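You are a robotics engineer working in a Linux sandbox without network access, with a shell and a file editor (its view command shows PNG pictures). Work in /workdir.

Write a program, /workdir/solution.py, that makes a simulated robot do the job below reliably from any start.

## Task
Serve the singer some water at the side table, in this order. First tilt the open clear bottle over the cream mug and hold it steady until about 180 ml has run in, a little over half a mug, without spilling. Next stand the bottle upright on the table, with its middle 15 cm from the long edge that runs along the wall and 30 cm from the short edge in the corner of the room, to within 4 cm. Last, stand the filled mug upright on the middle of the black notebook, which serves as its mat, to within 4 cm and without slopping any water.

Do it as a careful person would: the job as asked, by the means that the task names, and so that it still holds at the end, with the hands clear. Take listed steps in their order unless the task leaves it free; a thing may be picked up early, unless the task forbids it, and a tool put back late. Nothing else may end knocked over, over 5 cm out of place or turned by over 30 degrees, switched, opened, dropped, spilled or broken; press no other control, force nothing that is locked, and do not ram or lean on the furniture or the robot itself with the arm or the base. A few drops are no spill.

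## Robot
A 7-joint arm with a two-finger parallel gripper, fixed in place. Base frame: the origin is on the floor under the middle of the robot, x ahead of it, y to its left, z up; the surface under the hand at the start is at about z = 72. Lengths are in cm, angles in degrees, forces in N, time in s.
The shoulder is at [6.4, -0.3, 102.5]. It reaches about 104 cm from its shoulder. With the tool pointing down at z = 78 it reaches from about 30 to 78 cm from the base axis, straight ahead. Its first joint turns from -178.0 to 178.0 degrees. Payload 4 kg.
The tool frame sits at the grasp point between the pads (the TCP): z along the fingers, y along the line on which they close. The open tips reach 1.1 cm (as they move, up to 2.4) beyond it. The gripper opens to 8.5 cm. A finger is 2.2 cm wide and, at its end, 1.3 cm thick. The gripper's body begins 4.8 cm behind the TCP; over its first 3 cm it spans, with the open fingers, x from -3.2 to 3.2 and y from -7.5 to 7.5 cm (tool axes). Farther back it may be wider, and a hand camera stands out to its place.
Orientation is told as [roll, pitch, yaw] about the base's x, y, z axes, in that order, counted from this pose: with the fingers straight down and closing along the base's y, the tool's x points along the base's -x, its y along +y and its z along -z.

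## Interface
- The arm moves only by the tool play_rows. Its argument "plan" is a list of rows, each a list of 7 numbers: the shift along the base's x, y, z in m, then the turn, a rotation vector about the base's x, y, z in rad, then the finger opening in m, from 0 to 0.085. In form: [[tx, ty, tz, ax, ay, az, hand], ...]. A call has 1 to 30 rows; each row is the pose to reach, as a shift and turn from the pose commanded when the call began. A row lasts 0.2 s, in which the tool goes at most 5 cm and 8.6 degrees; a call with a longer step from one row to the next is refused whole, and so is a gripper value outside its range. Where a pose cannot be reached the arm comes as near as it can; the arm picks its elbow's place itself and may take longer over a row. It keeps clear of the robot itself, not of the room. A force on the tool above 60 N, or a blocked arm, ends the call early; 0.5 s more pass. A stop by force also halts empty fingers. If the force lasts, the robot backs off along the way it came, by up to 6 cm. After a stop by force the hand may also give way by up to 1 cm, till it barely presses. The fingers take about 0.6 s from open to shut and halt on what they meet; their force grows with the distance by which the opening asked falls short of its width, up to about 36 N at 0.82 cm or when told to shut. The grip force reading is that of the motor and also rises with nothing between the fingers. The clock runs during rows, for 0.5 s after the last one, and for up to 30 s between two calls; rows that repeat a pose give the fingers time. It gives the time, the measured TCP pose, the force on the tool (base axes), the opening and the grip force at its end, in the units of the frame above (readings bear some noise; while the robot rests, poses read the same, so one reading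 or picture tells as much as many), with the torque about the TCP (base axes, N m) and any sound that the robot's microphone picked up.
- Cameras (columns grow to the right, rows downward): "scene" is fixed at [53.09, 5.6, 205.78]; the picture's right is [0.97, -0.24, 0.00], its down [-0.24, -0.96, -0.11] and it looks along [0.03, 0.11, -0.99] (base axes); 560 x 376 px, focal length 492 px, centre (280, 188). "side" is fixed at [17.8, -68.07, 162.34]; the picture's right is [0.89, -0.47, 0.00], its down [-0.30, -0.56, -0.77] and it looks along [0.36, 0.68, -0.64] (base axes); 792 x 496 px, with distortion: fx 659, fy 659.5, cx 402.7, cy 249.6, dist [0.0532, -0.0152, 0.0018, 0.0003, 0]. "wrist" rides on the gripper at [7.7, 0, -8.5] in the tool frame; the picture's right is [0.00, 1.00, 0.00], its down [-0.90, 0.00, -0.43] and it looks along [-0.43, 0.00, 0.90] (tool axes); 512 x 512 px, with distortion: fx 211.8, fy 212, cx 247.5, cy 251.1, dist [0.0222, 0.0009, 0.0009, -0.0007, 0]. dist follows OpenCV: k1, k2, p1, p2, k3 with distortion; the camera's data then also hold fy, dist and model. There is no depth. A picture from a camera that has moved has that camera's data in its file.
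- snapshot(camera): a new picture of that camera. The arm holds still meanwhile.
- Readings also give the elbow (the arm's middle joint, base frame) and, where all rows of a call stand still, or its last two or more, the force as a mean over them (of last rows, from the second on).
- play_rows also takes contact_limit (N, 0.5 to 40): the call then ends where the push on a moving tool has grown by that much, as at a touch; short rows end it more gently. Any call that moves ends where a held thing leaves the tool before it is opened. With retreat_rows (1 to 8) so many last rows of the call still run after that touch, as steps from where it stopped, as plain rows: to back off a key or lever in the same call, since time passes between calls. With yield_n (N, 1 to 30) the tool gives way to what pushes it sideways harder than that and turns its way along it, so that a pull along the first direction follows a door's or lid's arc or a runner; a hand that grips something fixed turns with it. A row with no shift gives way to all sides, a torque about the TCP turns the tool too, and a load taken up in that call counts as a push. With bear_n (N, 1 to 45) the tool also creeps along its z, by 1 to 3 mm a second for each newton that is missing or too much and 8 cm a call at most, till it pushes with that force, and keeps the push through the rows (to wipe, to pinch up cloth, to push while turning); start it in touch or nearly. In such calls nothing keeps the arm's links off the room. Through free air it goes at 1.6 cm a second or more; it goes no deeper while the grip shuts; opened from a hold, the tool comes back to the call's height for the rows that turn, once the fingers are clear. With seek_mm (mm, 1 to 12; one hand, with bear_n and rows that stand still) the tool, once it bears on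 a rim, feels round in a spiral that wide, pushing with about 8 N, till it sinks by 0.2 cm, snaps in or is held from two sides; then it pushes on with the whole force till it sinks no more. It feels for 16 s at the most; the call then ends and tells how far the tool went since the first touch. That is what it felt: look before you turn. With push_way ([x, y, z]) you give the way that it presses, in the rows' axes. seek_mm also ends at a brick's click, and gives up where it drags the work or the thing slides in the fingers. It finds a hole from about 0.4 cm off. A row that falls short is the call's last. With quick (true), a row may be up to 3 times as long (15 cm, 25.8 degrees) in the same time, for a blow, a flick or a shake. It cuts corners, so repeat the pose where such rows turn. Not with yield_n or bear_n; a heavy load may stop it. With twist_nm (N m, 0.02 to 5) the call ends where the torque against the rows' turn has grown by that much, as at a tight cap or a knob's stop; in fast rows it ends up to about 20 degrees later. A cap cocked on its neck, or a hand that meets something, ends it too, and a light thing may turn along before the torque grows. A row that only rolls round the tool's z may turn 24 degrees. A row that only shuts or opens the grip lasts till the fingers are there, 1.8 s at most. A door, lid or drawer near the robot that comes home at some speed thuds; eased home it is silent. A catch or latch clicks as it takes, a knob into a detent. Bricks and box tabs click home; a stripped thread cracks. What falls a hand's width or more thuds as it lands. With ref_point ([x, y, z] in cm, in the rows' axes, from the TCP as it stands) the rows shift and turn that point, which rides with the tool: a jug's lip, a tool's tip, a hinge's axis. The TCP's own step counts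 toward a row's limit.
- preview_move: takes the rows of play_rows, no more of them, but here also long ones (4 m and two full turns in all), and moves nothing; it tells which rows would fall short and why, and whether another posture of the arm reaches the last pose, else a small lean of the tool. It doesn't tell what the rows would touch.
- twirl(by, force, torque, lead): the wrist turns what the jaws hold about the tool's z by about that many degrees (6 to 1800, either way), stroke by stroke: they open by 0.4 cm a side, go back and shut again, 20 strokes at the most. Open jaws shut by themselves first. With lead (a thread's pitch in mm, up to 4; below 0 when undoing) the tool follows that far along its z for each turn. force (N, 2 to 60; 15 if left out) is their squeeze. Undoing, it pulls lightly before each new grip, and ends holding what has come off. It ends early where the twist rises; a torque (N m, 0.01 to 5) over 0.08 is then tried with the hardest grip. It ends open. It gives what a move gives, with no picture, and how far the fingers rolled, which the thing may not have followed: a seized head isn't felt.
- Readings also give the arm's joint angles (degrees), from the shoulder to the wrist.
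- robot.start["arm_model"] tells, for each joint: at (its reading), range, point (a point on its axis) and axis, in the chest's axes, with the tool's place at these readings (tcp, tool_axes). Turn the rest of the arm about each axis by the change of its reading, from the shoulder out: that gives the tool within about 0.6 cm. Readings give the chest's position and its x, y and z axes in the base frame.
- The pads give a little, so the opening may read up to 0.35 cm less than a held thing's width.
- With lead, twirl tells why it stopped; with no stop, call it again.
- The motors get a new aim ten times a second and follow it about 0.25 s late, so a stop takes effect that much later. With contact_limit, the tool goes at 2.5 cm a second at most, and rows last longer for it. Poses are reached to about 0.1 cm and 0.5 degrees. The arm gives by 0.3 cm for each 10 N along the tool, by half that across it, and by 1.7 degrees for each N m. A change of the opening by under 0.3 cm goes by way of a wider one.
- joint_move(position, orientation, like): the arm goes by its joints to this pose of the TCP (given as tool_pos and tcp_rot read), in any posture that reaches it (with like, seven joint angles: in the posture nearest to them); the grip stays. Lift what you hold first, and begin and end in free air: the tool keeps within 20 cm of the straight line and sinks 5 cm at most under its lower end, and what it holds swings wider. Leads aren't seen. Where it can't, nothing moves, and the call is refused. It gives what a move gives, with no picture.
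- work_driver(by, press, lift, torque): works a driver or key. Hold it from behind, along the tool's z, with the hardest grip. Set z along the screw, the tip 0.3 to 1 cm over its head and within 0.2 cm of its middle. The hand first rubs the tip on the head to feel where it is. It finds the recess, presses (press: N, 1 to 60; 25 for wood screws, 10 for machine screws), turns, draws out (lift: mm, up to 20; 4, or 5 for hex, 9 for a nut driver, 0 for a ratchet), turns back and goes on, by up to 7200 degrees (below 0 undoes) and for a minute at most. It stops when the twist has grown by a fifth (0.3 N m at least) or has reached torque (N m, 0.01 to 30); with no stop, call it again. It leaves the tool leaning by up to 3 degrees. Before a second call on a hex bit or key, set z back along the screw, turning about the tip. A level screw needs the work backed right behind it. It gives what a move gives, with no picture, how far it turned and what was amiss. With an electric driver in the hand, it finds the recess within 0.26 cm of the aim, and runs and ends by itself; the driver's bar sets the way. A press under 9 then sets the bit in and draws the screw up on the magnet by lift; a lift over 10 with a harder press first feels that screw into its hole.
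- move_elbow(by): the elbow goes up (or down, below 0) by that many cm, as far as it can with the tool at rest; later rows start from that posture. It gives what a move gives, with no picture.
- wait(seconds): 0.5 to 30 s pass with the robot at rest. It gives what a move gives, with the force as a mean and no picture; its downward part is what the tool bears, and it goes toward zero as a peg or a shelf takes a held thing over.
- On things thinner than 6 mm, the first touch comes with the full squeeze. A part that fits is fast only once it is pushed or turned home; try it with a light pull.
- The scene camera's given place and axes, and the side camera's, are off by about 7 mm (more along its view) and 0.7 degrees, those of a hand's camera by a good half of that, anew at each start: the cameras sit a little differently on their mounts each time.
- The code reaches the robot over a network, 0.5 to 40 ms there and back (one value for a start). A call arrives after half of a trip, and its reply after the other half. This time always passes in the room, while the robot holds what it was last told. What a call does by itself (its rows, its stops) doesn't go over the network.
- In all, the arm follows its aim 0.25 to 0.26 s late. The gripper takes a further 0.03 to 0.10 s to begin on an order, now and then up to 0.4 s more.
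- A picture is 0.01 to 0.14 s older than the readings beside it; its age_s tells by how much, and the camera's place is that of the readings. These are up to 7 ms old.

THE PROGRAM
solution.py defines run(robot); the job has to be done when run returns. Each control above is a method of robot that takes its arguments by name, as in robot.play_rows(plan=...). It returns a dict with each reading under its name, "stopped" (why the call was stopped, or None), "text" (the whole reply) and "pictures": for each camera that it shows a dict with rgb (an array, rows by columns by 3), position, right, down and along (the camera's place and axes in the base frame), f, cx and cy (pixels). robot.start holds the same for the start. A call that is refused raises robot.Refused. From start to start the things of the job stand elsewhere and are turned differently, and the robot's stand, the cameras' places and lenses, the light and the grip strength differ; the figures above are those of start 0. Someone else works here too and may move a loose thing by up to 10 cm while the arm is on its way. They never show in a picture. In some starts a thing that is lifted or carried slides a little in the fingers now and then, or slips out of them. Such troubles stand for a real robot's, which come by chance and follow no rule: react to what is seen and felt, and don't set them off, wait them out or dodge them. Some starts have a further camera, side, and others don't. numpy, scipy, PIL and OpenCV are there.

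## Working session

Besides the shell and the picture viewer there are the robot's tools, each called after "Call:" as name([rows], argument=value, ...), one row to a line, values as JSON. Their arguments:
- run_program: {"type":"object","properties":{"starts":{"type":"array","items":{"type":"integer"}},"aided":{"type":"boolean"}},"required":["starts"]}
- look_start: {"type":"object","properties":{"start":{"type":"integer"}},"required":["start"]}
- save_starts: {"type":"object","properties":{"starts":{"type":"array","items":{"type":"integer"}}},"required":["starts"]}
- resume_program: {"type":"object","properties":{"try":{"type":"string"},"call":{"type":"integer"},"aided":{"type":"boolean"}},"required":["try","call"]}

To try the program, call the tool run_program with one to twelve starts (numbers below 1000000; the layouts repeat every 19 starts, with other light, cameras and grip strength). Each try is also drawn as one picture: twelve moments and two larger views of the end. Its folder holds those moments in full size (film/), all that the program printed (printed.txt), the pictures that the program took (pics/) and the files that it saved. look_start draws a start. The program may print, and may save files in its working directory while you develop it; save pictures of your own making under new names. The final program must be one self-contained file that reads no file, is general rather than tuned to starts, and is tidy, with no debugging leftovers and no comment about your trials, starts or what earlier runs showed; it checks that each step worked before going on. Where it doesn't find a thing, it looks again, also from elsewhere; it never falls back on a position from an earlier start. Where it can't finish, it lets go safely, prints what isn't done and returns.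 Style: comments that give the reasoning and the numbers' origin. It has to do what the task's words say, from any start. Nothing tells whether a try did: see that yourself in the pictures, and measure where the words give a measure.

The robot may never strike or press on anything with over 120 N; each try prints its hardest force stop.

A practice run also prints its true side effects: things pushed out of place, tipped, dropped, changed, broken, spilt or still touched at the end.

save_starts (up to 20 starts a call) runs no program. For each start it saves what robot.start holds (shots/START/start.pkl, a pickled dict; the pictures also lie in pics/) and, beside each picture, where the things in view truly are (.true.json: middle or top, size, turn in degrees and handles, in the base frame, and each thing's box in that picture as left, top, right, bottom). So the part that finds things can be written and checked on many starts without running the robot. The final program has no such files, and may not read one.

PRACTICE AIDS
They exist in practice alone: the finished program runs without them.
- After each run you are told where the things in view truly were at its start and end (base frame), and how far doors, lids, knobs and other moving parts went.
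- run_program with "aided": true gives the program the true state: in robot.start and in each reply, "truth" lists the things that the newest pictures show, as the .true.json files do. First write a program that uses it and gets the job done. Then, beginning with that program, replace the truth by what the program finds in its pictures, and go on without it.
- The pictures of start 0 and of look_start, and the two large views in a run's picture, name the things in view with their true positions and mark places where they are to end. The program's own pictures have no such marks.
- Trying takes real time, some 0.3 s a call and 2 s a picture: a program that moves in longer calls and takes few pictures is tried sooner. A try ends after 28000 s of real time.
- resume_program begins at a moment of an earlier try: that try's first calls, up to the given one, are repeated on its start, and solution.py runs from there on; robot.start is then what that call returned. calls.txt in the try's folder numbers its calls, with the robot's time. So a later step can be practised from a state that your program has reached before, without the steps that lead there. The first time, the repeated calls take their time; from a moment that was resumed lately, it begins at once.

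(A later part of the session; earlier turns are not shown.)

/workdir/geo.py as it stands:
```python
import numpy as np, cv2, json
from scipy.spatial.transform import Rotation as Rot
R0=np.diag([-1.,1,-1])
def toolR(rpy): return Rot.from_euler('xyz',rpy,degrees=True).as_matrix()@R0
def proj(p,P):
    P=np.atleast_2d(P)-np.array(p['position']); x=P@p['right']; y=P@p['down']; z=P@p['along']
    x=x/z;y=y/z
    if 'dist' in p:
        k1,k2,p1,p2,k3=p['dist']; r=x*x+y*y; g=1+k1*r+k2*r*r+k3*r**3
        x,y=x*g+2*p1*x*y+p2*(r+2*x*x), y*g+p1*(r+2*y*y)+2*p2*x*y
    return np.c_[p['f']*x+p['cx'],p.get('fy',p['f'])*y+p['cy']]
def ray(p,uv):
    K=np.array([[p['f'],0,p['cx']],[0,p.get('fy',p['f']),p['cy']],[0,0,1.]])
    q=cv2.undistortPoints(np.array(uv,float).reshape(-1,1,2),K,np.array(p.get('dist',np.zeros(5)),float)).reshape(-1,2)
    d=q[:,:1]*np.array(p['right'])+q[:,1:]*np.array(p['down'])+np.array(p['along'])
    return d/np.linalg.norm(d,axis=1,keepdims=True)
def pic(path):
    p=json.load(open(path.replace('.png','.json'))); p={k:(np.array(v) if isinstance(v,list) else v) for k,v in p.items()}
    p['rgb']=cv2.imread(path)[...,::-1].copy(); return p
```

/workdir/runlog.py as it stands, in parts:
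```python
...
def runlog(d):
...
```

```bash
cd /workdir && for s in 41 43 44 45 46 47 48 49 51; do echo "== $s"; grep -E "grip|held|^While|^Not|^Done|touch|STOP" runs/010_start$s/out.txt | cut -c1-150; done
```

```text
== 41
[17 t45] grip -0.07 0.39 0.67
[17 t45] held [ 0.04 -0.08 10.09] 18.20
[20 t49] grip -0.03 -0.02 0.66
[20 t49] held [ 0.04 -0.08 10.11] 18.39
[27 t59] grip 0.14 -0.01 0.63
[27 t59] held [ 0.04 -0.08 10.12] 17.51
[34 t78] grip -0.19 0.02 0.67
[34 t78] held [ 0.04 -0.08 10.1 ] 18.67
[55 t130] grip 0.11 -0.02 0.63
[55 t130] held [ 0.04 -0.08 10.12] 18.01
[62 t136] grip -0.16 0.01 0.67
[62 t136] held [ 0.04 -0.08 10.12] 18.99
[68 t146] STOP play_rows stopped in row 7: the force on the tool changed by as much as was asked; the commanded pose now lies on the row's line, as fa
[68 t146] touch True 0.00 [-0.4, -0.2, 0.4]
[86 t171] grip 0.02 -0.00 0.53
[86 t171] held [-0.03  0.01  6.37] 71.90
[89 t176] grip 0.03 -0.03 0.55
[89 t176] held [-0.07  0.01  6.4 ] 71.90
[96 t186] grip 0.46 -3.84 0.56
[96 t186] held [-0.52  0.01 10.24] 71.90
While trying to stand the mug on the notebook: no safe way was found
While letting go: a move fell short (out of reach)
Not done: stand the mug on the notebook
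== 43
[17 t49] grip 0.06 0.36 0.49
[17 t49] held [-0.   -0.01 10.16] 17.90
[20 t53] grip 0.00 -0.02 0.48
[20 t53] held [-0.   -0.01 10.18] 17.89
[27 t62] grip 0.11 -0.05 0.45
[27 t62] held [-0.   -0.01 10.23] 17.20
[34 t82] grip -0.15 -0.06 0.57
[34 t82] held [-0.   -0.01 10.29] 18.12
[55 t133] grip 0.16 0.07 0.45
[55 t133] held [-0.   -0.01 10.22] 17.14
[62 t140] grip -0.23 -0.11 0.51
[62 t140] held [-0.   -0.01 10.33] 18.54
[68 t149] STOP play_rows stopped in row 7: the force on the tool changed by as much as was asked; the commanded pose now lies on the row's line, as fa
[68 t149] touch True -0.07 [-0.1, -0.5, 0.8]
[86 t177] grip 0.05 -0.16 0.63
[86 t177] held [-0.22 -0.14  6.46] 72.30
[89 t182] grip -0.04 -2.05 0.61
[89 t182] held [-0.17 -0.14  8.51] 72.30
[97 t194] grip 0.01 -0.41 0.32
While trying to stand the mug on the notebook: the mug does not sit right in the fingers
[101 t202] STOP play_rows stopped in row 13: the force on the tool changed by as much as was asked; the commanded pose now lies on the row's line, as 
[101 t202] touch True 0.51 [-0.1, -0.1, -3.1]
[121 t245] grip -0.02 0.02 0.70
[121 t245] held [-0.02  0.08  6.43] 71.80
[124 t249] grip 0.00 0.02 0.68
[124 t249] held [-0.03  0.08  6.41] 71.80
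[131 t255] grip 0.08 -0.15 0.72
[131 t255] held [-0.11  0.08  6.56] 71.80
[136 t261] STOP play_rows stopped in row 16: the force on the tool changed by as much as was asked; the commanded pose now lies on the row's line, as 
[136 t261] touch True 0.08 [1.1, -0.5, -3.3]
Done: 185 ml poured, the bottle 0.2 cm and the mug 0.1 cm from their places
== 44
[17 t50] grip 0.35 0.30 0.61
[17 t50] held [-0.46  0.02 10.1 ] 18.00
[20 t55] grip -0.14 -0.02 0.63
[20 t55] held [-0.46  0.02 10.12] 18.85
[27 t63] grip 0.01 0.04 0.61
[27 t63] held [-0.46  0.02 10.07] 18.76
[34 t82] grip 0.30 -0.01 0.55
[34 t82] held [-0.46  0.02 10.08] 16.92
[58 t138] grip -0.06 -0.03 0.57
[58 t138] held [-0.46  0.02 10.11] 17.29
[65 t146] grip -0.06 0.02 0.60
[65 t146] held [-0.46  0.02 10.1 ] 17.68
[71 t156] STOP play_rows stopped in row 7: the force on the tool changed by as much as was asked; the commanded pose now lies on the row's line, as fa
[71 t156] touch True 0.02 [-0.7, 0.1, 0.1]
[90 t187] grip 1.88 2.39 0.33
While trying to stand the mug on the notebook: the mug does not sit right in the fingers
[95 t199] STOP play_rows stopped in row 7: the force on the tool changed by as much as was asked; the commanded pose now lies on the row's line, as fa
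[95 t199] touch True 0.01 [0.4, 0.0, -1.7]
[115 t241] grip -0.16 -0.24 0.26
While trying to stand the mug on the notebook: the mug does not sit right in the fingers
[120 t253] STOP play_rows stopped in row 6: the force on the tool changed by as much as was asked; the commanded pose now lies on the row's line, as f
[120 t253] touch True 0.00 [-0.6, 0.5, -2.9]
[140 t290] grip 1.41 1.39 0.25
While trying to stand the mug on the notebook: the mug does not sit right in the fingers
[145 t301] STOP play_rows stopped in row 6: the force on the tool changed by as much as was asked; the commanded pose now lies on the row's line, as f
[145 t301] touch True 0.01 [0.4, 0.4, -2.4]
[165 t342] grip 1.90 2.50 0.35
While trying to stand the mug on the notebook: the mug does not sit right in the fingers
[170 t354] STOP play_rows stopped in row 7: the force on the tool changed by as much as was asked; the commanded pose now lies on the row's line, as f
[170 t354] touch True 0.04 [0.0, 0.8, -2.5]
[190 t394] grip -0.15 -0.26 0.25
While trying to stand the mug on the notebook: the mug does not sit right in the fingers
[195 t406] STOP play_rows stopped in row 7: the force on the tool changed by as much as was asked; the commanded pose now lies on the row's line, as f
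[195 t406] touch True -0.01 [-0.1, 0.4, -2.3]
[215 t443] grip 1.91 2.45 0.36
While trying to stand the mug on the notebook: the mug does not sit right in the fingers
[220 t455] STOP play_rows stopped in row 6: the force on the tool changed by as much as was asked; the commanded pose now lies on the row's line, as f
[220 t455] touch True 0.00 [1.5, -0.3, -3.1]
Not done: stand the mug on the notebook
== 45
[17 t44] grip 0.01 0.44 0.49
[17 t44] held [-0.05  0.03 10.07] 18.00
[20 t48] grip -0.04 -0.01 0.47
[20 t48] held [-0.05  0.03 10.08] 18.24
[27 t56] grip 0.07 0.01 0.47
[27 t56] held [-0.05  0.03 10.07] 17.79
[34 t76] grip -0.16 -0.07 0.54
[34 t76] held [-0.05  0.03 10.15] 18.74
[56 t129] grip 0.13 0.09 0.48
[56 t129] held [-0.05  0.03 10.06] 17.95
[63 t136] grip -0.56 -0.58 0.67
[63 t136] held [-0.05  0.03 10.64] 21.58
[69 t145] STOP play_rows stopped in row 5: the force on the tool changed by as much as was asked; the commanded pose now lies on the row's line, as fa
[69 t145] touch True -0.01 [0.2, 0.5, 1.7]
[87 t175] grip -0.15 -0.32 0.31
While trying to stand the mug on the notebook: the mug does not sit right in the fingers
[91 t181] STOP play_rows stopped in row 2: the force on the tool changed by as much as was asked; the commanded pose now lies on the row's line, as fa
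[91 t181] touch True 3.04 [-0.4, 1.4, -3.3]
[111 t223] grip -0.13 -0.31 0.32
While trying to stand the mug on the notebook: the mug does not sit right in the fingers
[116 t235] STOP play_rows stopped in row 6: the force on the tool changed by as much as was asked; the commanded pose now lies on the row's line, as f
[116 t235] touch True 0.00 [-0.9, -0.2, -3.2]
[136 t273] grip -0.17 -0.30 0.31
While trying to stand the mug on the notebook: the mug does not sit right in the fingers
[141 t285] STOP play_rows stopped in row 7: the force on the tool changed by as much as was asked; the commanded pose now lies on the row's line, as f
[141 t285] touch True -0.02 [0.1, -0.7, -3.4]
[161 t324] grip -0.16 -0.30 0.30
While trying to stand the mug on the notebook: the mug does not sit right in the fingers
[165 t335] STOP play_rows stopped in row 4: the force on the tool changed by as much as was asked; the commanded pose now lies on the row's line, as f
[165 t335] touch True 0.30 [-0.1, 0.9, -2.1]
[185 t373] grip -0.09 -0.33 0.29
While trying to stand the mug on the notebook: the mug does not sit right in the fingers
[190 t384] STOP play_rows stopped in row 7: the force on the tool changed by as much as was asked; the commanded pose now lies on the row's line, as f
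[190 t384] touch True 0.02 [-0.3, 0.5, -3.8]
[210 t425] grip -0.19 -0.29 0.30
While trying to stand the mug on the notebook: the mug does not sit right in the fingers
[215 t437] STOP play_rows stopped in row 7: the force on the tool changed by as much as was asked; the commanded pose now lies on the row's line, as f
[215 t437] touch True 0.00 [0.5, -0.2, -2.6]
Not done: stand the mug on the notebook
== 46
[17 t51] grip 0.18 0.37 0.70
[17 t51] held [-0.21  0.05 10.12] 18.00
[20 t56] grip -0.05 0.00 0.72
[20 t56] held [-0.21  0.05 10.12] 18.33
[27 t63] grip -0.01 -0.05 0.63
[27 t63] held [-0.21  0.05 10.17] 18.37
[34 t83] grip -0.33 0.02 0.83
[34 t83] held [-0.21  0.05 10.14] 20.36
[54 t132] grip -0.55 -0.22 0.63
[54 t132] held [-0.21  0.05 10.36] 23.76
[61 t140] grip -0.82 -0.49 0.66
[61 t140] held [-0.21  0.05 10.85] 29.17
[67 t148] STOP play_rows stopped in row 4: the force on the tool changed by as much as was asked; the commanded pose now lies on the row's line, as fa
[67 t148] touch True 0.12 [1.1, 0.7, -0.2]
[85 t176] grip 1.84 2.33 0.31
While trying to stand the mug on the notebook: the mug does not sit right in the fingers
[91 t192] STOP play_rows stopped in row 6: the force on the tool changed by as much as was asked; the commanded pose now lies on the row's line, as fa
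[91 t192] touch True 0.01 [0.7, -0.7, -3.8]
[111 t236] grip 0.07 -0.02 0.46
[111 t236] held [-0.11 -0.04  6.46] 72.10
[114 t241] grip 0.01 -0.05 0.50
[114 t241] held [-0.12 -0.04  6.51] 72.10
[121 t251] grip -0.01 -0.63 0.48
[121 t251] held [-0.11 -0.04  7.14] 72.10
[126 t256] STOP play_rows stopped in row 12: the force on the tool changed by as much as was asked; the commanded pose now lies on the row's line, as 
[126 t256] touch True 0.08 [0.3, -0.4, -3.3]
Done: 188 ml poured, the bottle 1.5 cm and the mug 0.4 cm from their places
== 47
[17 t45] grip 0.19 0.35 0.51
[17 t45] held [-0.23 -0.    9.99] 17.70
[20 t49] grip 0.25 -1.79 0.68
[20 t49] held [-0.23 -0.   11.78] 15.85
[27 t58] grip 0.05 -0.08 0.67
[27 t58] held [-0.23 -0.   11.86] 15.48
[34 t78] grip -2.88 -3.99 0.10
While trying to pour 180 ml into the mug: the bottle does not sit right in the fingers
[41 t94] STOP play_rows stopped in row 5: the force on the tool changed by as much as was asked; the commanded pose now lies on the row's line, as far
[41 t94] touch True 0.20 [0.9, 0.0, -2.3]
While trying to find the things again: not found standing on the table: bottle
While trying to find the things again: not found standing on the table: bottle
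While trying to find the things again: not found standing on the table: bottle
While trying to find the things again: not found standing on the table: bottle
While trying to find the things again: not found standing on the table: bottle
Not done: find the things again; pour 180 ml into the mug; stand the bottle on its spot; stand the mug on the notebook
== 48
[17 t56] grip 1.54 0.15 0.17
While trying to pour 180 ml into the mug: the bottle does not sit right in the fingers
[22 t67] STOP play_rows stopped in row 7: the force on the tool changed by as much as was asked; the commanded pose now lies on the row's line, as far
[22 t67] touch True -0.01 [0.2, -0.2, -3.6]
[42 t125] grip 2.15 0.14 0.15
While trying to pour 180 ml into the mug: the bottle does not sit right in the fingers
[47 t137] STOP play_rows stopped in row 7: the force on the tool changed by as much as was asked; the commanded pose now lies on the row's line, as fa
[47 t137] touch True 0.01 [-0.7, -0.1, -3.8]
[67 t191] grip 2.98 0.10 0.13
While trying to pour 180 ml into the mug: the bottle does not sit right in the fingers
[72 t202] STOP play_rows stopped in row 7: the force on the tool changed by as much as was asked; the commanded pose now lies on the row's line, as fa
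[72 t202] touch True 0.03 [0.8, 0.3, -3.4]
[92 t256] grip 3.43 0.12 0.14
While trying to pour 180 ml into the mug: the bottle does not sit right in the fingers
[97 t267] STOP play_rows stopped in row 5: the force on the tool changed by as much as was asked; the commanded pose now lies on the row's line, as fa
[97 t267] touch True 0.03 [0.3, -0.2, -2.4]
While trying to find the things again: it found no way there; nothing moved
[119 t321] grip 3.14 0.16 0.15
While trying to pour 180 ml into the mug: the bottle does not sit right in the fingers
[123 t332] STOP play_rows stopped in row 7: the force on the tool changed by as much as was asked; the commanded pose now lies on the row's line, as f
[123 t332] touch True 0.01 [1.3, -0.3, -3.5]
Not done: pour 180 ml into the mug; stand the bottle on its spot; stand the mug on the notebook
== 49
[17 t51] grip 0.03 0.33 0.21
While trying to pour 180 ml into the mug: the bottle does not sit right in the fingers
[23 t66] STOP play_rows stopped in row 7: the force on the tool changed by as much as was asked; the commanded pose now lies on the row's line, as far
[23 t66] touch True -0.01 [-0.3, 0.4, -2.9]
[43 t116] grip 0.11 0.33 0.21
While trying to pour 180 ml into the mug: the bottle does not sit right in the fingers
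[47 t122] STOP play_rows stopped in row 2: the force on the tool changed by as much as was asked; the commanded pose now lies on the row's line, as fa
[47 t122] touch True 3.22 [-0.3, 0.4, 0.4]
[67 t167] grip 0.27 0.38 0.29
While trying to pour 180 ml into the mug: the bottle does not sit right in the fingers
[72 t178] STOP play_rows stopped in row 7: the force on the tool changed by as much as was asked; the commanded pose now lies on the row's line, as fa
[72 t178] touch True 0.00 [0.3, -0.3, -3.3]
[94 t222] grip 0.05 0.37 0.45
[94 t222] held [-0.1  -0.08 10.15] 17.60
[97 t226] grip -0.04 -0.00 0.46
[97 t226] held [-0.1  -0.08 10.15] 17.84
[104 t233] grip -0.43 -0.18 0.48
[104 t233] held [-0.1  -0.08 10.33] 20.49
[112 t254] grip 0.01 0.05 0.43
[112 t254] held [-0.1  -0.08 10.28] 20.41
[131 t299] grip -0.41 -0.30 0.67
[131 t299] held [-0.1  -0.08 10.59] 23.00
[138 t306] grip 0.08 0.01 0.65
[138 t306] held [-0.1  -0.08 10.57] 22.50
[144 t315] STOP play_rows stopped in row 7: the force on the tool changed by as much as was asked; the commanded pose now lies on the row's line, as f
[144 t315] touch True 0.01 [0.7, -0.1, 0.1]
[162 t343] grip 0.09 0.00 0.46
[162 t343] held [-0.08  0.01  6.36] 72.20
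[165 t347] grip -0.01 0.00 0.48
[165 t347] held [-0.06  0.01  6.36] 72.20
[172 t355] grip -0.11 -0.25 0.55
[172 t355] held [0.05 0.01 6.6 ] 72.20
[177 t361] STOP play_rows stopped in row 16: the force on the tool changed by as much as was asked; the commanded pose now lies on the row's line, as 
[177 t361] touch True -0.00 [-0.3, -0.1, -3.2]
Done: 177 ml poured, the bottle 0.4 cm and the mug 0.1 cm from their places
== 51
[17 t44] grip 3.19 0.10 0.19
While trying to pour 180 ml into the mug: the bottle does not sit right in the fingers
[22 t56] STOP play_rows stopped in row 6: the force on the tool changed by as much as was asked; the commanded pose now lies on the row's line, as far
[22 t56] touch True 0.04 [0.2, 0.6, -3.4]
[42 t102] grip 3.04 0.10 0.20
While trying to pour 180 ml into the mug: the bottle does not sit right in the fingers
[47 t114] STOP play_rows stopped in row 7: the force on the tool changed by as much as was asked; the commanded pose now lies on the row's line, as fa
[47 t114] touch True 0.01 [-0.4, 0.0, -2.1]
[67 t159] grip 3.20 0.11 0.18
While trying to pour 180 ml into the mug: the bottle does not sit right in the fingers
[72 t171] STOP play_rows stopped in row 7: the force on the tool changed by as much as was asked; the commanded pose now lies on the row's line, as fa
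[72 t171] touch True 0.00 [0.3, -0.4, -3.2]
[92 t212] grip 3.24 0.12 0.17
While trying to pour 180 ml into the mug: the bottle does not sit right in the fingers
[96 t223] STOP play_rows stopped in row 7: the force on the tool changed by as much as was asked; the commanded pose now lies on the row's line, as fa
[96 t223] touch True 0.02 [0.3, 0.1, -2.6]
[116 t266] grip 3.22 0.12 0.18
While trying to pour 180 ml into the mug: the bottle does not sit right in the fingers
[120 t276] STOP play_rows stopped in row 8: the force on the tool changed by as much as was asked; the commanded pose now lies on the row's line, as f
[120 t276] touch True 0.02 [0.1, -0.3, -2.9]
[140 t319] grip 3.03 0.09 0.19
While trying to pour 180 ml into the mug: the bottle does not sit right in the fingers
[145 t331] STOP play_rows stopped in row 6: the force on the tool changed by as much as was asked; the commanded pose now lies on the row's line, as f
[145 t331] touch True 0.01 [-0.5, -0.1, -3.1]
Not done: pour 180 ml into the mug; stand the bottle on its spot; stand the mug on the notebook
```

```bash
cd /workdir && cat inhand.py theld.py runlog.py ov1.py mont.py; ls runs/010_start47 runs/010_start47/pics | head -80
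```

```text
import pickle,sys,numpy as np
from geo import toolR
np.set_printoptions(precision=1,suppress=True,linewidth=200)
log=pickle.load(open(sys.argv[1]+'/log.pkl','rb')); st=log[0][2]; last={}
for i,(n,kw,r) in enumerate(log):
    if 'tool_pos' in r: st=r
    if n in('snapshot','start') and r.get('truth'):
        R=toolR(st['tcp_rot']); p=np.array(st['tool_pos']); out=''
        for t in r['truth']:
            if 'centre' not in t: continue
            c=np.array(t['centre']); held=st['grip_width']<8.2 and t['name']==('mug' if st['grip_width']>6.9 else 'water bottle')
            key=R.T@(c-p) if held else c
            if t['name'] not in last or np.linalg.norm(last[t['name']]-key)>0.25:
                extra={k:v for k,v in t.items() if k not in('name','centre','size','box','foot_top_z','handles')}
                out+=f" {t['name']}{'(in hand)' if held else ''} {key} {extra}"; last[t['name']]=key
        if out: print(i,f"t{st['clock']:.0f} w{st['grip_width']} toolpitch {np.degrees(np.arcsin(-R[2,2])):.1f} xup {np.degrees(np.arccos(R[2,0])):.1f}",out)
from ov1 import *
class FH:
    load=None
    foot=property(lambda s:s.tool@np.linalg.inv(s.grip))
    def set(s,st): s.state=st; s.tool=toolof(st); s.q=np.radians(st['joint angles'])
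class FR:
    def snapshot(s,camera): return {'pictures':{camera:s.p}}
d=sys.argv[1]; start,snaps,log=runlog(d); arm=S.Arm(start); r=FR(); r.start=start; h=FH(); h.set(start); E=S.Eyes(r,arm,h)
W=[E.view('wrist',start['pictures']['wrist'])]
for s in snaps[:2]: h.set(s['state']); W.append(E.view('wrist',pic(s['file'])))
E.calibrate_hand_camera(W)
for s in snaps:
    if s['state']['grip_width']>8.3: h.load=None; continue
    if s['cam']!='wrist': continue
    name='mug' if s['state']['grip_width']>7 else 'bottle'; r.p=pic(s['file']); h.set(s['state']); first=h.load is None
    if first: pitch=np.arcsin(-h.tool[2,2]); h.load=name; h.grip=S.hold(pitch,h.tool[2,3]-72)
    E.check_grip(first); t=[t for t in s['truth'] or [] if name in t['name']]
    if t: print('     err',S.apply(h.foot,np.array([[0,0,10.65 if name=='bottle' else 4.75]]))[0]-np.r_[tplaces(t)[name][0],t[0]['centre'][2]],'tilt',round(np.degrees(np.arccos(h.foot[2,2])),1),t[0]['tilt'])
import pickle,glob,numpy as np
from geo import pic
def runlog(d):
    log=pickle.load(open(d+'/log.pkl','rb')); fs=sorted(glob.glob(d+'/pics/*.png'))
    start=dict(log[0][2]); start['pictures']={f.split('_')[-1][:-4]:pic(f) for f in fs if '/000_' in f}
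    fs=[f for f in fs if '/000_' not in f]; out=[]; state=start
    for n,kw,r in log[1:]:
        if 'tool_pos' in r: state=r
        if n=='snapshot':
            f=fs.pop(0); assert kw['camera'] in f
            out.append(dict(cam=kw['camera'],file=f,state=state,truth=r.get('truth'),reply=r))
    return start,out,log
from tvis import *; import cv2
def draw(v,p,polys,scale=1):
    im=np.ascontiguousarray(p['rgb'][...,::-1]); im=cv2.resize(im,None,fx=scale,fy=scale,interpolation=cv2.INTER_CUBIC)
    for P,col in polys:
        for x,y in v.project(P): 
            if abs(x)<5000: cv2.circle(im,(int(round((x+.5)*scale-.5)),int(round((y+.5)*scale-.5))),1,col,-1)
    return im
def rect(T,L,D):
    return S.lifted(T.xy(np.r_[[(u,w) for u in np.arange(0,L+1,2) for w in (0,D)],[(u,w) for w in np.arange(0,D+1,2) for u in (0,L)]]),72)
if __name__=='__main__':
    d='runs/005_start19'
    start,snaps,log=runlog(d); th={t['name']:t for t in start['truth']}; c,U,V=frame(th); arm=S.Arm(start)
    P=[pic(s['file']) for s in snaps]
    W=[mk('wrist',p,s['state'],arm) for p,s in zip(P,snaps)]
    Tt=S.Table(c,S.heading(U)); T=S.find_table(W,Tt); print(Tt.uv(T.corner),np.degrees(T.yaw-Tt.yaw))
    ims=[draw(v,p,[(rect(Tt,110,46),(0,0,255)),(rect(T,110,46),(0,255,0))]) for v,p in zip(W,P)]
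    cv2.imwrite('pics/a.jpg',np.hstack(ims))
import sys,cv2,numpy as np,glob
# mont.py dir pattern cols width [indices]
fs=sorted(glob.glob(sys.argv[1]+'/'+sys.argv[2])); n=int(sys.argv[3]); w=int(sys.argv[4])
if len(sys.argv)>5: fs=[fs[int(k)] for k in sys.argv[5].split(',')]
ims=[]
for f in fs:
    im=cv2.imread(f); im=cv2.resize(im,(w,im.shape[0]*w//im.shape[1]),interpolation=cv2.INTER_AREA); cv2.putText(im,f.split('/')[-1][:-4],(3,14),0,.5,(0,255,0),1); ims.append(im)
h=max(i.shape[0] for i in ims); ims=[np.pad(i,((0,h-i.shape[0]),(0,0),(0,0))) for i in ims]
while len(ims)%n: ims.append(ims[0]*0)
cv2.imwrite('/workdir/pics/a.jpg',np.vstack([np.hstack(ims[k:k+n]) for k in range(0,len(ims),n)])); print(len(fs))
runs/010_start47:
calls.txt
film
film.png
log.pkl
out.txt
pics
printed.txt
solution.py

runs/010_start47/pics:
000_scene.json
000_scene.png
000_side.json
000_side.png
000_wrist.json
000_wrist.png
003_wrist.json
003_wrist.png
005_wrist.json
005_wrist.png
006_scene.json
006_scene.png
007_side.json
007_side.png
010_scene.json
010_scene.png
011_wrist.json
011_wrist.png
012_side.json
012_side.png
014_wrist.json
014_wrist.png
017_wrist.json
017_wrist.png
020_wrist.json
020_wrist.png
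024_wrist.json
024_wrist.png
025_scene.json
025_scene.png
026_wrist.json
026_wrist.png
027_side.json
027_side.png
032_wrist.json
032_wrist.png
033_scene.json
033_scene.png
034_wrist.json
034_wrist.png
035_side.json
035_side.png
041_wrist.json
041_wrist.png
056_wrist.json
056_wrist.png
060_wrist.json
060_wrist.png
063_wrist.json
063_wrist.png
066_wrist.json
066_wrist.png
068_wrist.json
068_wrist.png
071_wrist.json
071_wrist.png
073_wrist.json
073_wrist.png
076_wrist.json
076_wrist.png
078_wrist.json
078_wrist.png
080_wrist.json
080_wrist.png
083_wrist.json
083_wrist.png
085_wrist.json
085_wrist.png
088_wrist.json
```

```bash
cd /workdir && export OMP_NUM_THREADS=1; python3 inhand.py runs/010_start47 | cut -c1-260 | head -20; echo; python3 inhand.py runs/010_start41 | cut -c1-260; head -30 runs/010_start47/out.txt | cut -c1-200; python3 mont.py runs/010_start47/pics '*wrist.png' 4 380 4,5,6,7,8,9,10,11
```

```text
0 t0 w8.53 toolpitch 90.0 xup 90.0  water bottle [56.5 14.2 82.6] {'yaw': -5.0, 'tilt': 0} mug [39.5 49.2 76.7] {'yaw': -125.0, 'tilt': 0} notebook [67.6 -8.1 72.6] {'yaw': 18.0, 'tilt': 0}
2 t10 w8.53 toolpitch 80.0 xup 80.0  pen pot [61.6 38.8 76.9] {'yaw': 135.0, 'tilt': 0}
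4 t14 w8.53 toolpitch 65.1 xup 65.1  lid [73.3 18.7 72.6] {'yaw': 135.0, 'tilt': 0}
17 t45 w5.92 toolpitch 17.7 xup 17.7  water bottle(in hand) [ 0.7  0.  -0.1] {'yaw': -5.0, 'tilt': 0}
20 t49 w5.95 toolpitch 17.9 xup 17.9  water bottle(in hand) [-0.9 -0.   0.7] {'yaw': -5.0, 'tilt': 0}
34 t78 w5.94 toolpitch 84.9 xup 84.9  water bottle(in hand) [-1.5 -0.1  1. ] {'yaw': 18.0, 'tilt': 38}
46 t101 w8.51 toolpitch 15.3 xup 15.3  water bottle [48.5 31.3 75.1] {'yaw': 7.0, 'tilt': 90}

0 t0 w8.51 toolpitch 90.0 xup 90.0  water bottle [35.3 25.  82.6] {'yaw': 58.0, 'tilt': 0} mug [24.9 47.7 76.7] {'yaw': -43.0, 'tilt': 0} notebook [83.2  6.5 72.6] {'yaw': 119.0, 'tilt': 0} pen pot [65.8 41.7 76.9] {'yaw': 135.0, 'tilt': 0}
4 t15 w8.51 toolpitch 65.0 xup 65.0  lid [77.4 21.6 72.6] {'yaw': 135.0, 'tilt': 0}
17 t45 w5.89 toolpitch 18.2 xup 18.2  water bottle(in hand) [ 0.5  0.  -0.5] {'yaw': 58.0, 'tilt': 1}
73 t153 w8.53 toolpitch 19.5 xup 19.5  water bottle [51.6 51.4 82.6] {'yaw': 17.0, 'tilt': 0}
86 t171 w7.91 toolpitch 71.9 xup 71.9  mug(in hand) [-2.   0.5  1.1] {'yaw': -43.0, 'tilt': 0}
96 t186 w7.85 toolpitch 71.5 xup 71.5  mug(in hand) [-2.6  0.7  4.7] {'yaw': -142.0, 'tilt': 0} notebook [91.6 -1.3 72.6] {'yaw': 126.0, 'tilt': 0}
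[0 t0] go 1 2.96
[2 t10] go 1 1.26
[4 t14] survey book=(67.8,-7.9,18)b0.66/2.5 pot=(61.9,38.8)b0.68/2.5 cap=(73.5,18.6)b0.74/3.0 mug=(40.9,50.5)b0.62/1.3 bottle=(56.7,14.3)b0.62/2.7
[4 t14] mug (40.9,50.5)b0.62/1.3 (40.9,50.5)
[6 t14] plan bottle [25.07] pitch=0.31 yaw=1.75 turn=0.34 side=0.00 end_yaw=2.09 before=4.39 height=75.00 bulge=0.00
[6 t14] go 1 1.81
[10 t33] book (67.9,-8.3,17)b0.64/1.4 (67.8,-7.9,18)
[10 t33] pot (61.8,38.7)b0.64/3.0 (61.9,38.8)
[10 t33] cap (73.3,18.8)b0.63/2.0 (73.5,18.6)
[10 t33] mug (40.8,50.7,234)b0.53/3.0 (40.9,50.5,234)
[10 t33] bottle (56.5,14.4)b0.59/2.6 (56.7,14.3)
[12 t36] book (66.6,-9.6,10)b0.00/0.0 (67.9,-8.3,17)
[12 t36] pot (61.8,38.7)b0.59/1.0 (61.8,38.7)
[12 t36] cap (73.3,18.7)b0.64/0.7 (73.3,18.8)
[12 t36] mug (40.7,51.3,234)b0.33/1.0 (40.8,50.7,234)
[12 t36] bottle (56.5,14.2)b0.52/0.9 (56.5,14.4)
[14 t41] book (66.6,-9.6,10)b0.00/0.0 (67.9,-8.3,17)
[14 t41] pot (61.7,38.7)b0.56/1.0 (61.8,38.7)
[14 t41] cap (73.4,18.7)b0.54/0.5 (73.3,18.7)
[14 t41] mug (40.5,51.3,234)b0.29/1.0 (40.9,50.7,234)
[14 t41] bottle (56.5,14.0)b0.40/0.7 (56.5,14.3)
[17 t45] grip 0.19 0.35 0.51
[17 t45] held [-0.23 -0.    9.99] 17.70
[20 t49] grip 0.25 -1.79 0.68
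[20 t49] held [-0.23 -0.   11.78] 15.85
[23 t49] book (68.0,-8.3,17)b0.64/1.4 (67.9,-8.3,17)
[23 t49] pot (61.9,38.6)b0.52/3.0 (61.7,38.7)
[23 t49] cap (73.3,18.7)b0.64/2.0 (73.4,18.7)
[23 t49] mug (40.9,50.6,234)b0.42/3.0 (40.8,50.7,234)
[23 t49] carry [15.06] handle=[-1.75] turn=[0.35] side=[0.] end_yaw=[2.09] before=[0.] height=[75.] bulge=[0.]
8
```

View /workdir/pics/a.jpg

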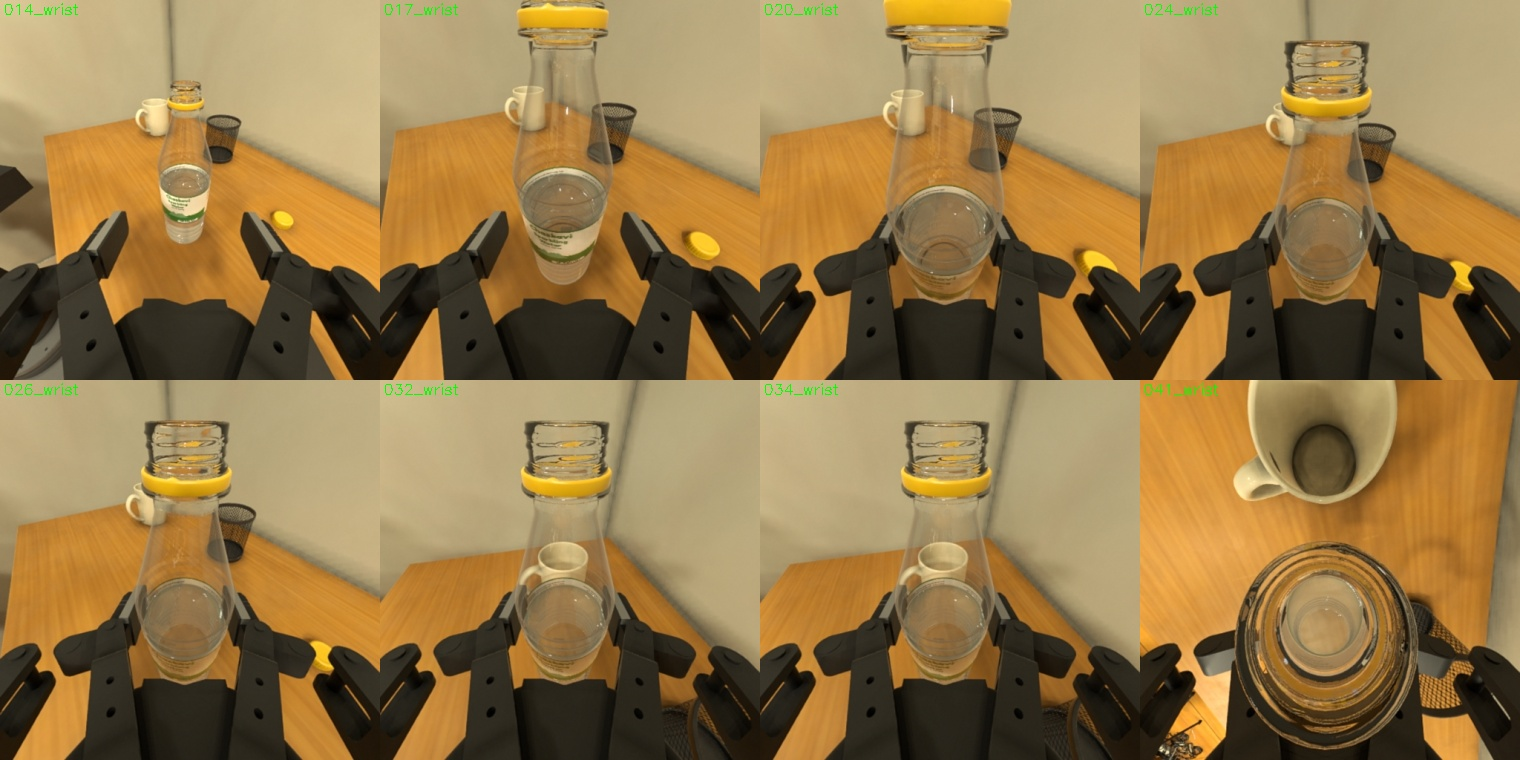

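```bash
cd /workdir && export OMP_NUM_THREADS=1; cat > tmp_m.py <<'E'
import sys,cv2,numpy as np
from runlog import runlog
ims=[]
for s,c in [(48,17),(51,17),(49,17),(41,96),(44,90),(45,87),(46,85),(43,97)]:
    d=f'runs/010_start{s}'; start,snaps,log=runlog(d)
    k=sum(1 for n,_,_ in log[1:c+1] if n=='snapshot')-1
    im=cv2.resize(cv2.imread(snaps[k]['file']),(400,400),interpolation=cv2.INTER_AREA); cv2.putText(im,f'{s}/{c}',(3,390),0,.6,(0,255,0),1); ims.append(im)
cv2.imwrite('pics/a.jpg',np.vstack([np.hstack(ims[:4]),np.hstack(ims[4:])]))
E
python3 tmp_m.py; for s in 38; do grep -h "plan bottle\|carry" runs/008_start$s/out.txt | cut -c1-170; done; for s in 39 41 43 44 45 46 47 49 50 52; do echo == $s; grep -h "carry" runs/010_start$s/out.txt | cut -c1-170; done
```

```text
[6 t13] plan bottle [12.04] pitch=0.31 yaw=1.75 turn=0.41 side=0.00 end_yaw=2.16 before=4.68 height=75.00 bulge=0.00
[23 t49] carry [7.51] handle=[-1.75] turn=[0.4] side=[0.] end_yaw=[2.15] before=[0.] height=[75.] bulge=[0.]
[64 t153] carry [3.11] handle=[-1.75] turn=[-0.39] end_yaw=[1.76] before=[0.] height=[75.] bulge=[10.]
[99 t210] carry [3.06] handle=[-0.56] turn=[1.09] end_yaw=[-0.66] before=[0.] height=[75.] bulge=[0.]
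== 39
[23 t51] carry [20.13] handle=[-0.7] turn=[0.31] side=[0.79] end_yaw=[1.01] before=[0.] height=[75.] bulge=[0.]
[60 t138] carry [14.47] handle=[-0.7] turn=[0.04] end_yaw=[1.05] before=[0.] height=[75.] bulge=[0.]
[94 t186] carry [2.94] handle=[-0.28] turn=[-1.1] end_yaw=[-0.4] before=[0.] height=[75.] bulge=[0.]
== 41
[23 t49] carry [6.78] handle=[-2.27] turn=[0.16] side=[0.79] end_yaw=[2.43] before=[0.] height=[75.] bulge=[0.]
[58 t130] carry [2.73] handle=[-2.27] turn=[-0.86] end_yaw=[1.57] before=[0.] height=[75.] bulge=[0.]
[92 t176] carry [2.9] handle=[3.46] turn=[-1.84] end_yaw=[0.26] before=[0.] height=[75.] bulge=[0.]
== 43
[23 t53] carry [6.47] handle=[-0.7] turn=[1.09] side=[0.] end_yaw=[1.79] before=[0.] height=[75.] bulge=[0.]
[58 t133] carry [2.28] handle=[-0.7] turn=[-0.66] end_yaw=[1.13] before=[0.] height=[75.] bulge=[0.]
[92 t182] carry [2.96] handle=[0.89] turn=[-2.93] end_yaw=[-6.07] before=[0.] height=[75.] bulge=[0.]
[127 t249] carry [1.91] handle=[-3.26] turn=[0.] end_yaw=[-1.92] before=[0.] height=[75.] bulge=[0.]
== 44
[23 t55] carry [8.24] handle=[-1.92] turn=[0.38] side=[0.79] end_yaw=[2.3] before=[0.] height=[75.] bulge=[0.]
[61 t138] carry [4.67] handle=[-1.92] turn=[-0.86] end_yaw=[1.44] before=[0.] height=[75.] bulge=[-10.]
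== 45
[23 t48] carry [16.17] handle=[-2.09] turn=[0.1] side=[0.] end_yaw=[2.19] before=[0.] height=[75.] bulge=[0.]
[59 t129] carry [10.92] handle=[-2.09] turn=[-1.18] end_yaw=[1.01] before=[0.] height=[75.] bulge=[0.]
== 46
[23 t56] carry [6.85] handle=[-2.09] turn=[0.7] side=[0.] end_yaw=[2.8] before=[0.] height=[75.] bulge=[0.]
[57 t132] carry [2.95] handle=[-2.09] turn=[-1.44] end_yaw=[1.36] before=[0.] height=[75.] bulge=[0.]
[117 t241] carry [2.89] handle=[-0.42] turn=[-1.64] end_yaw=[0.98] before=[0.] height=[75.] bulge=[0.]
== 47
[23 t49] carry [15.06] handle=[-1.75] turn=[0.35] side=[0.] end_yaw=[2.09] before=[0.] height=[75.] bulge=[0.]
== 49
[100 t226] carry [43.53] handle=[-0.35] turn=[0.35] side=[-0.79] end_yaw=[0.7] before=[0.] height=[75.] bulge=[0.]
[134 t299] carry [20.23] handle=[-0.35] turn=[-0.1] end_yaw=[0.6] before=[0.] height=[75.] bulge=[0.]
[168 t347] carry [3.01] handle=[5.6] turn=[-0.74] end_yaw=[-0.22] before=[0.] height=[75.] bulge=[0.]
== 50
[23 t51] carry [9.93] handle=[-0.52] turn=[1.47] side=[-0.79] end_yaw=[1.99] before=[0.] height=[75.] bulge=[0.]
[61 t141] carry [4.7] handle=[-0.52] turn=[-1.03] end_yaw=[0.95] before=[0.] height=[75.] bulge=[10.]
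[95 t202] carry [4.55] handle=[0.59] turn=[0.6] end_yaw=[-1.15] before=[0.] height=[75.] bulge=[10.]
== 52
[23 t50] carry [9.] handle=[-1.57] turn=[0.62] side=[0.] end_yaw=[2.19] before=[0.] height=[75.] bulge=[0.]
[60 t137] carry [4.79] handle=[-1.57] turn=[-0.87] end_yaw=[1.32] before=[0.] height=[75.] bulge=[0.]
[94 t186] carry [2.7] handle=[0.1] turn=[-1.53] end_yaw=[0.56] before=[0.] height=[75.] bulge=[0.]
```

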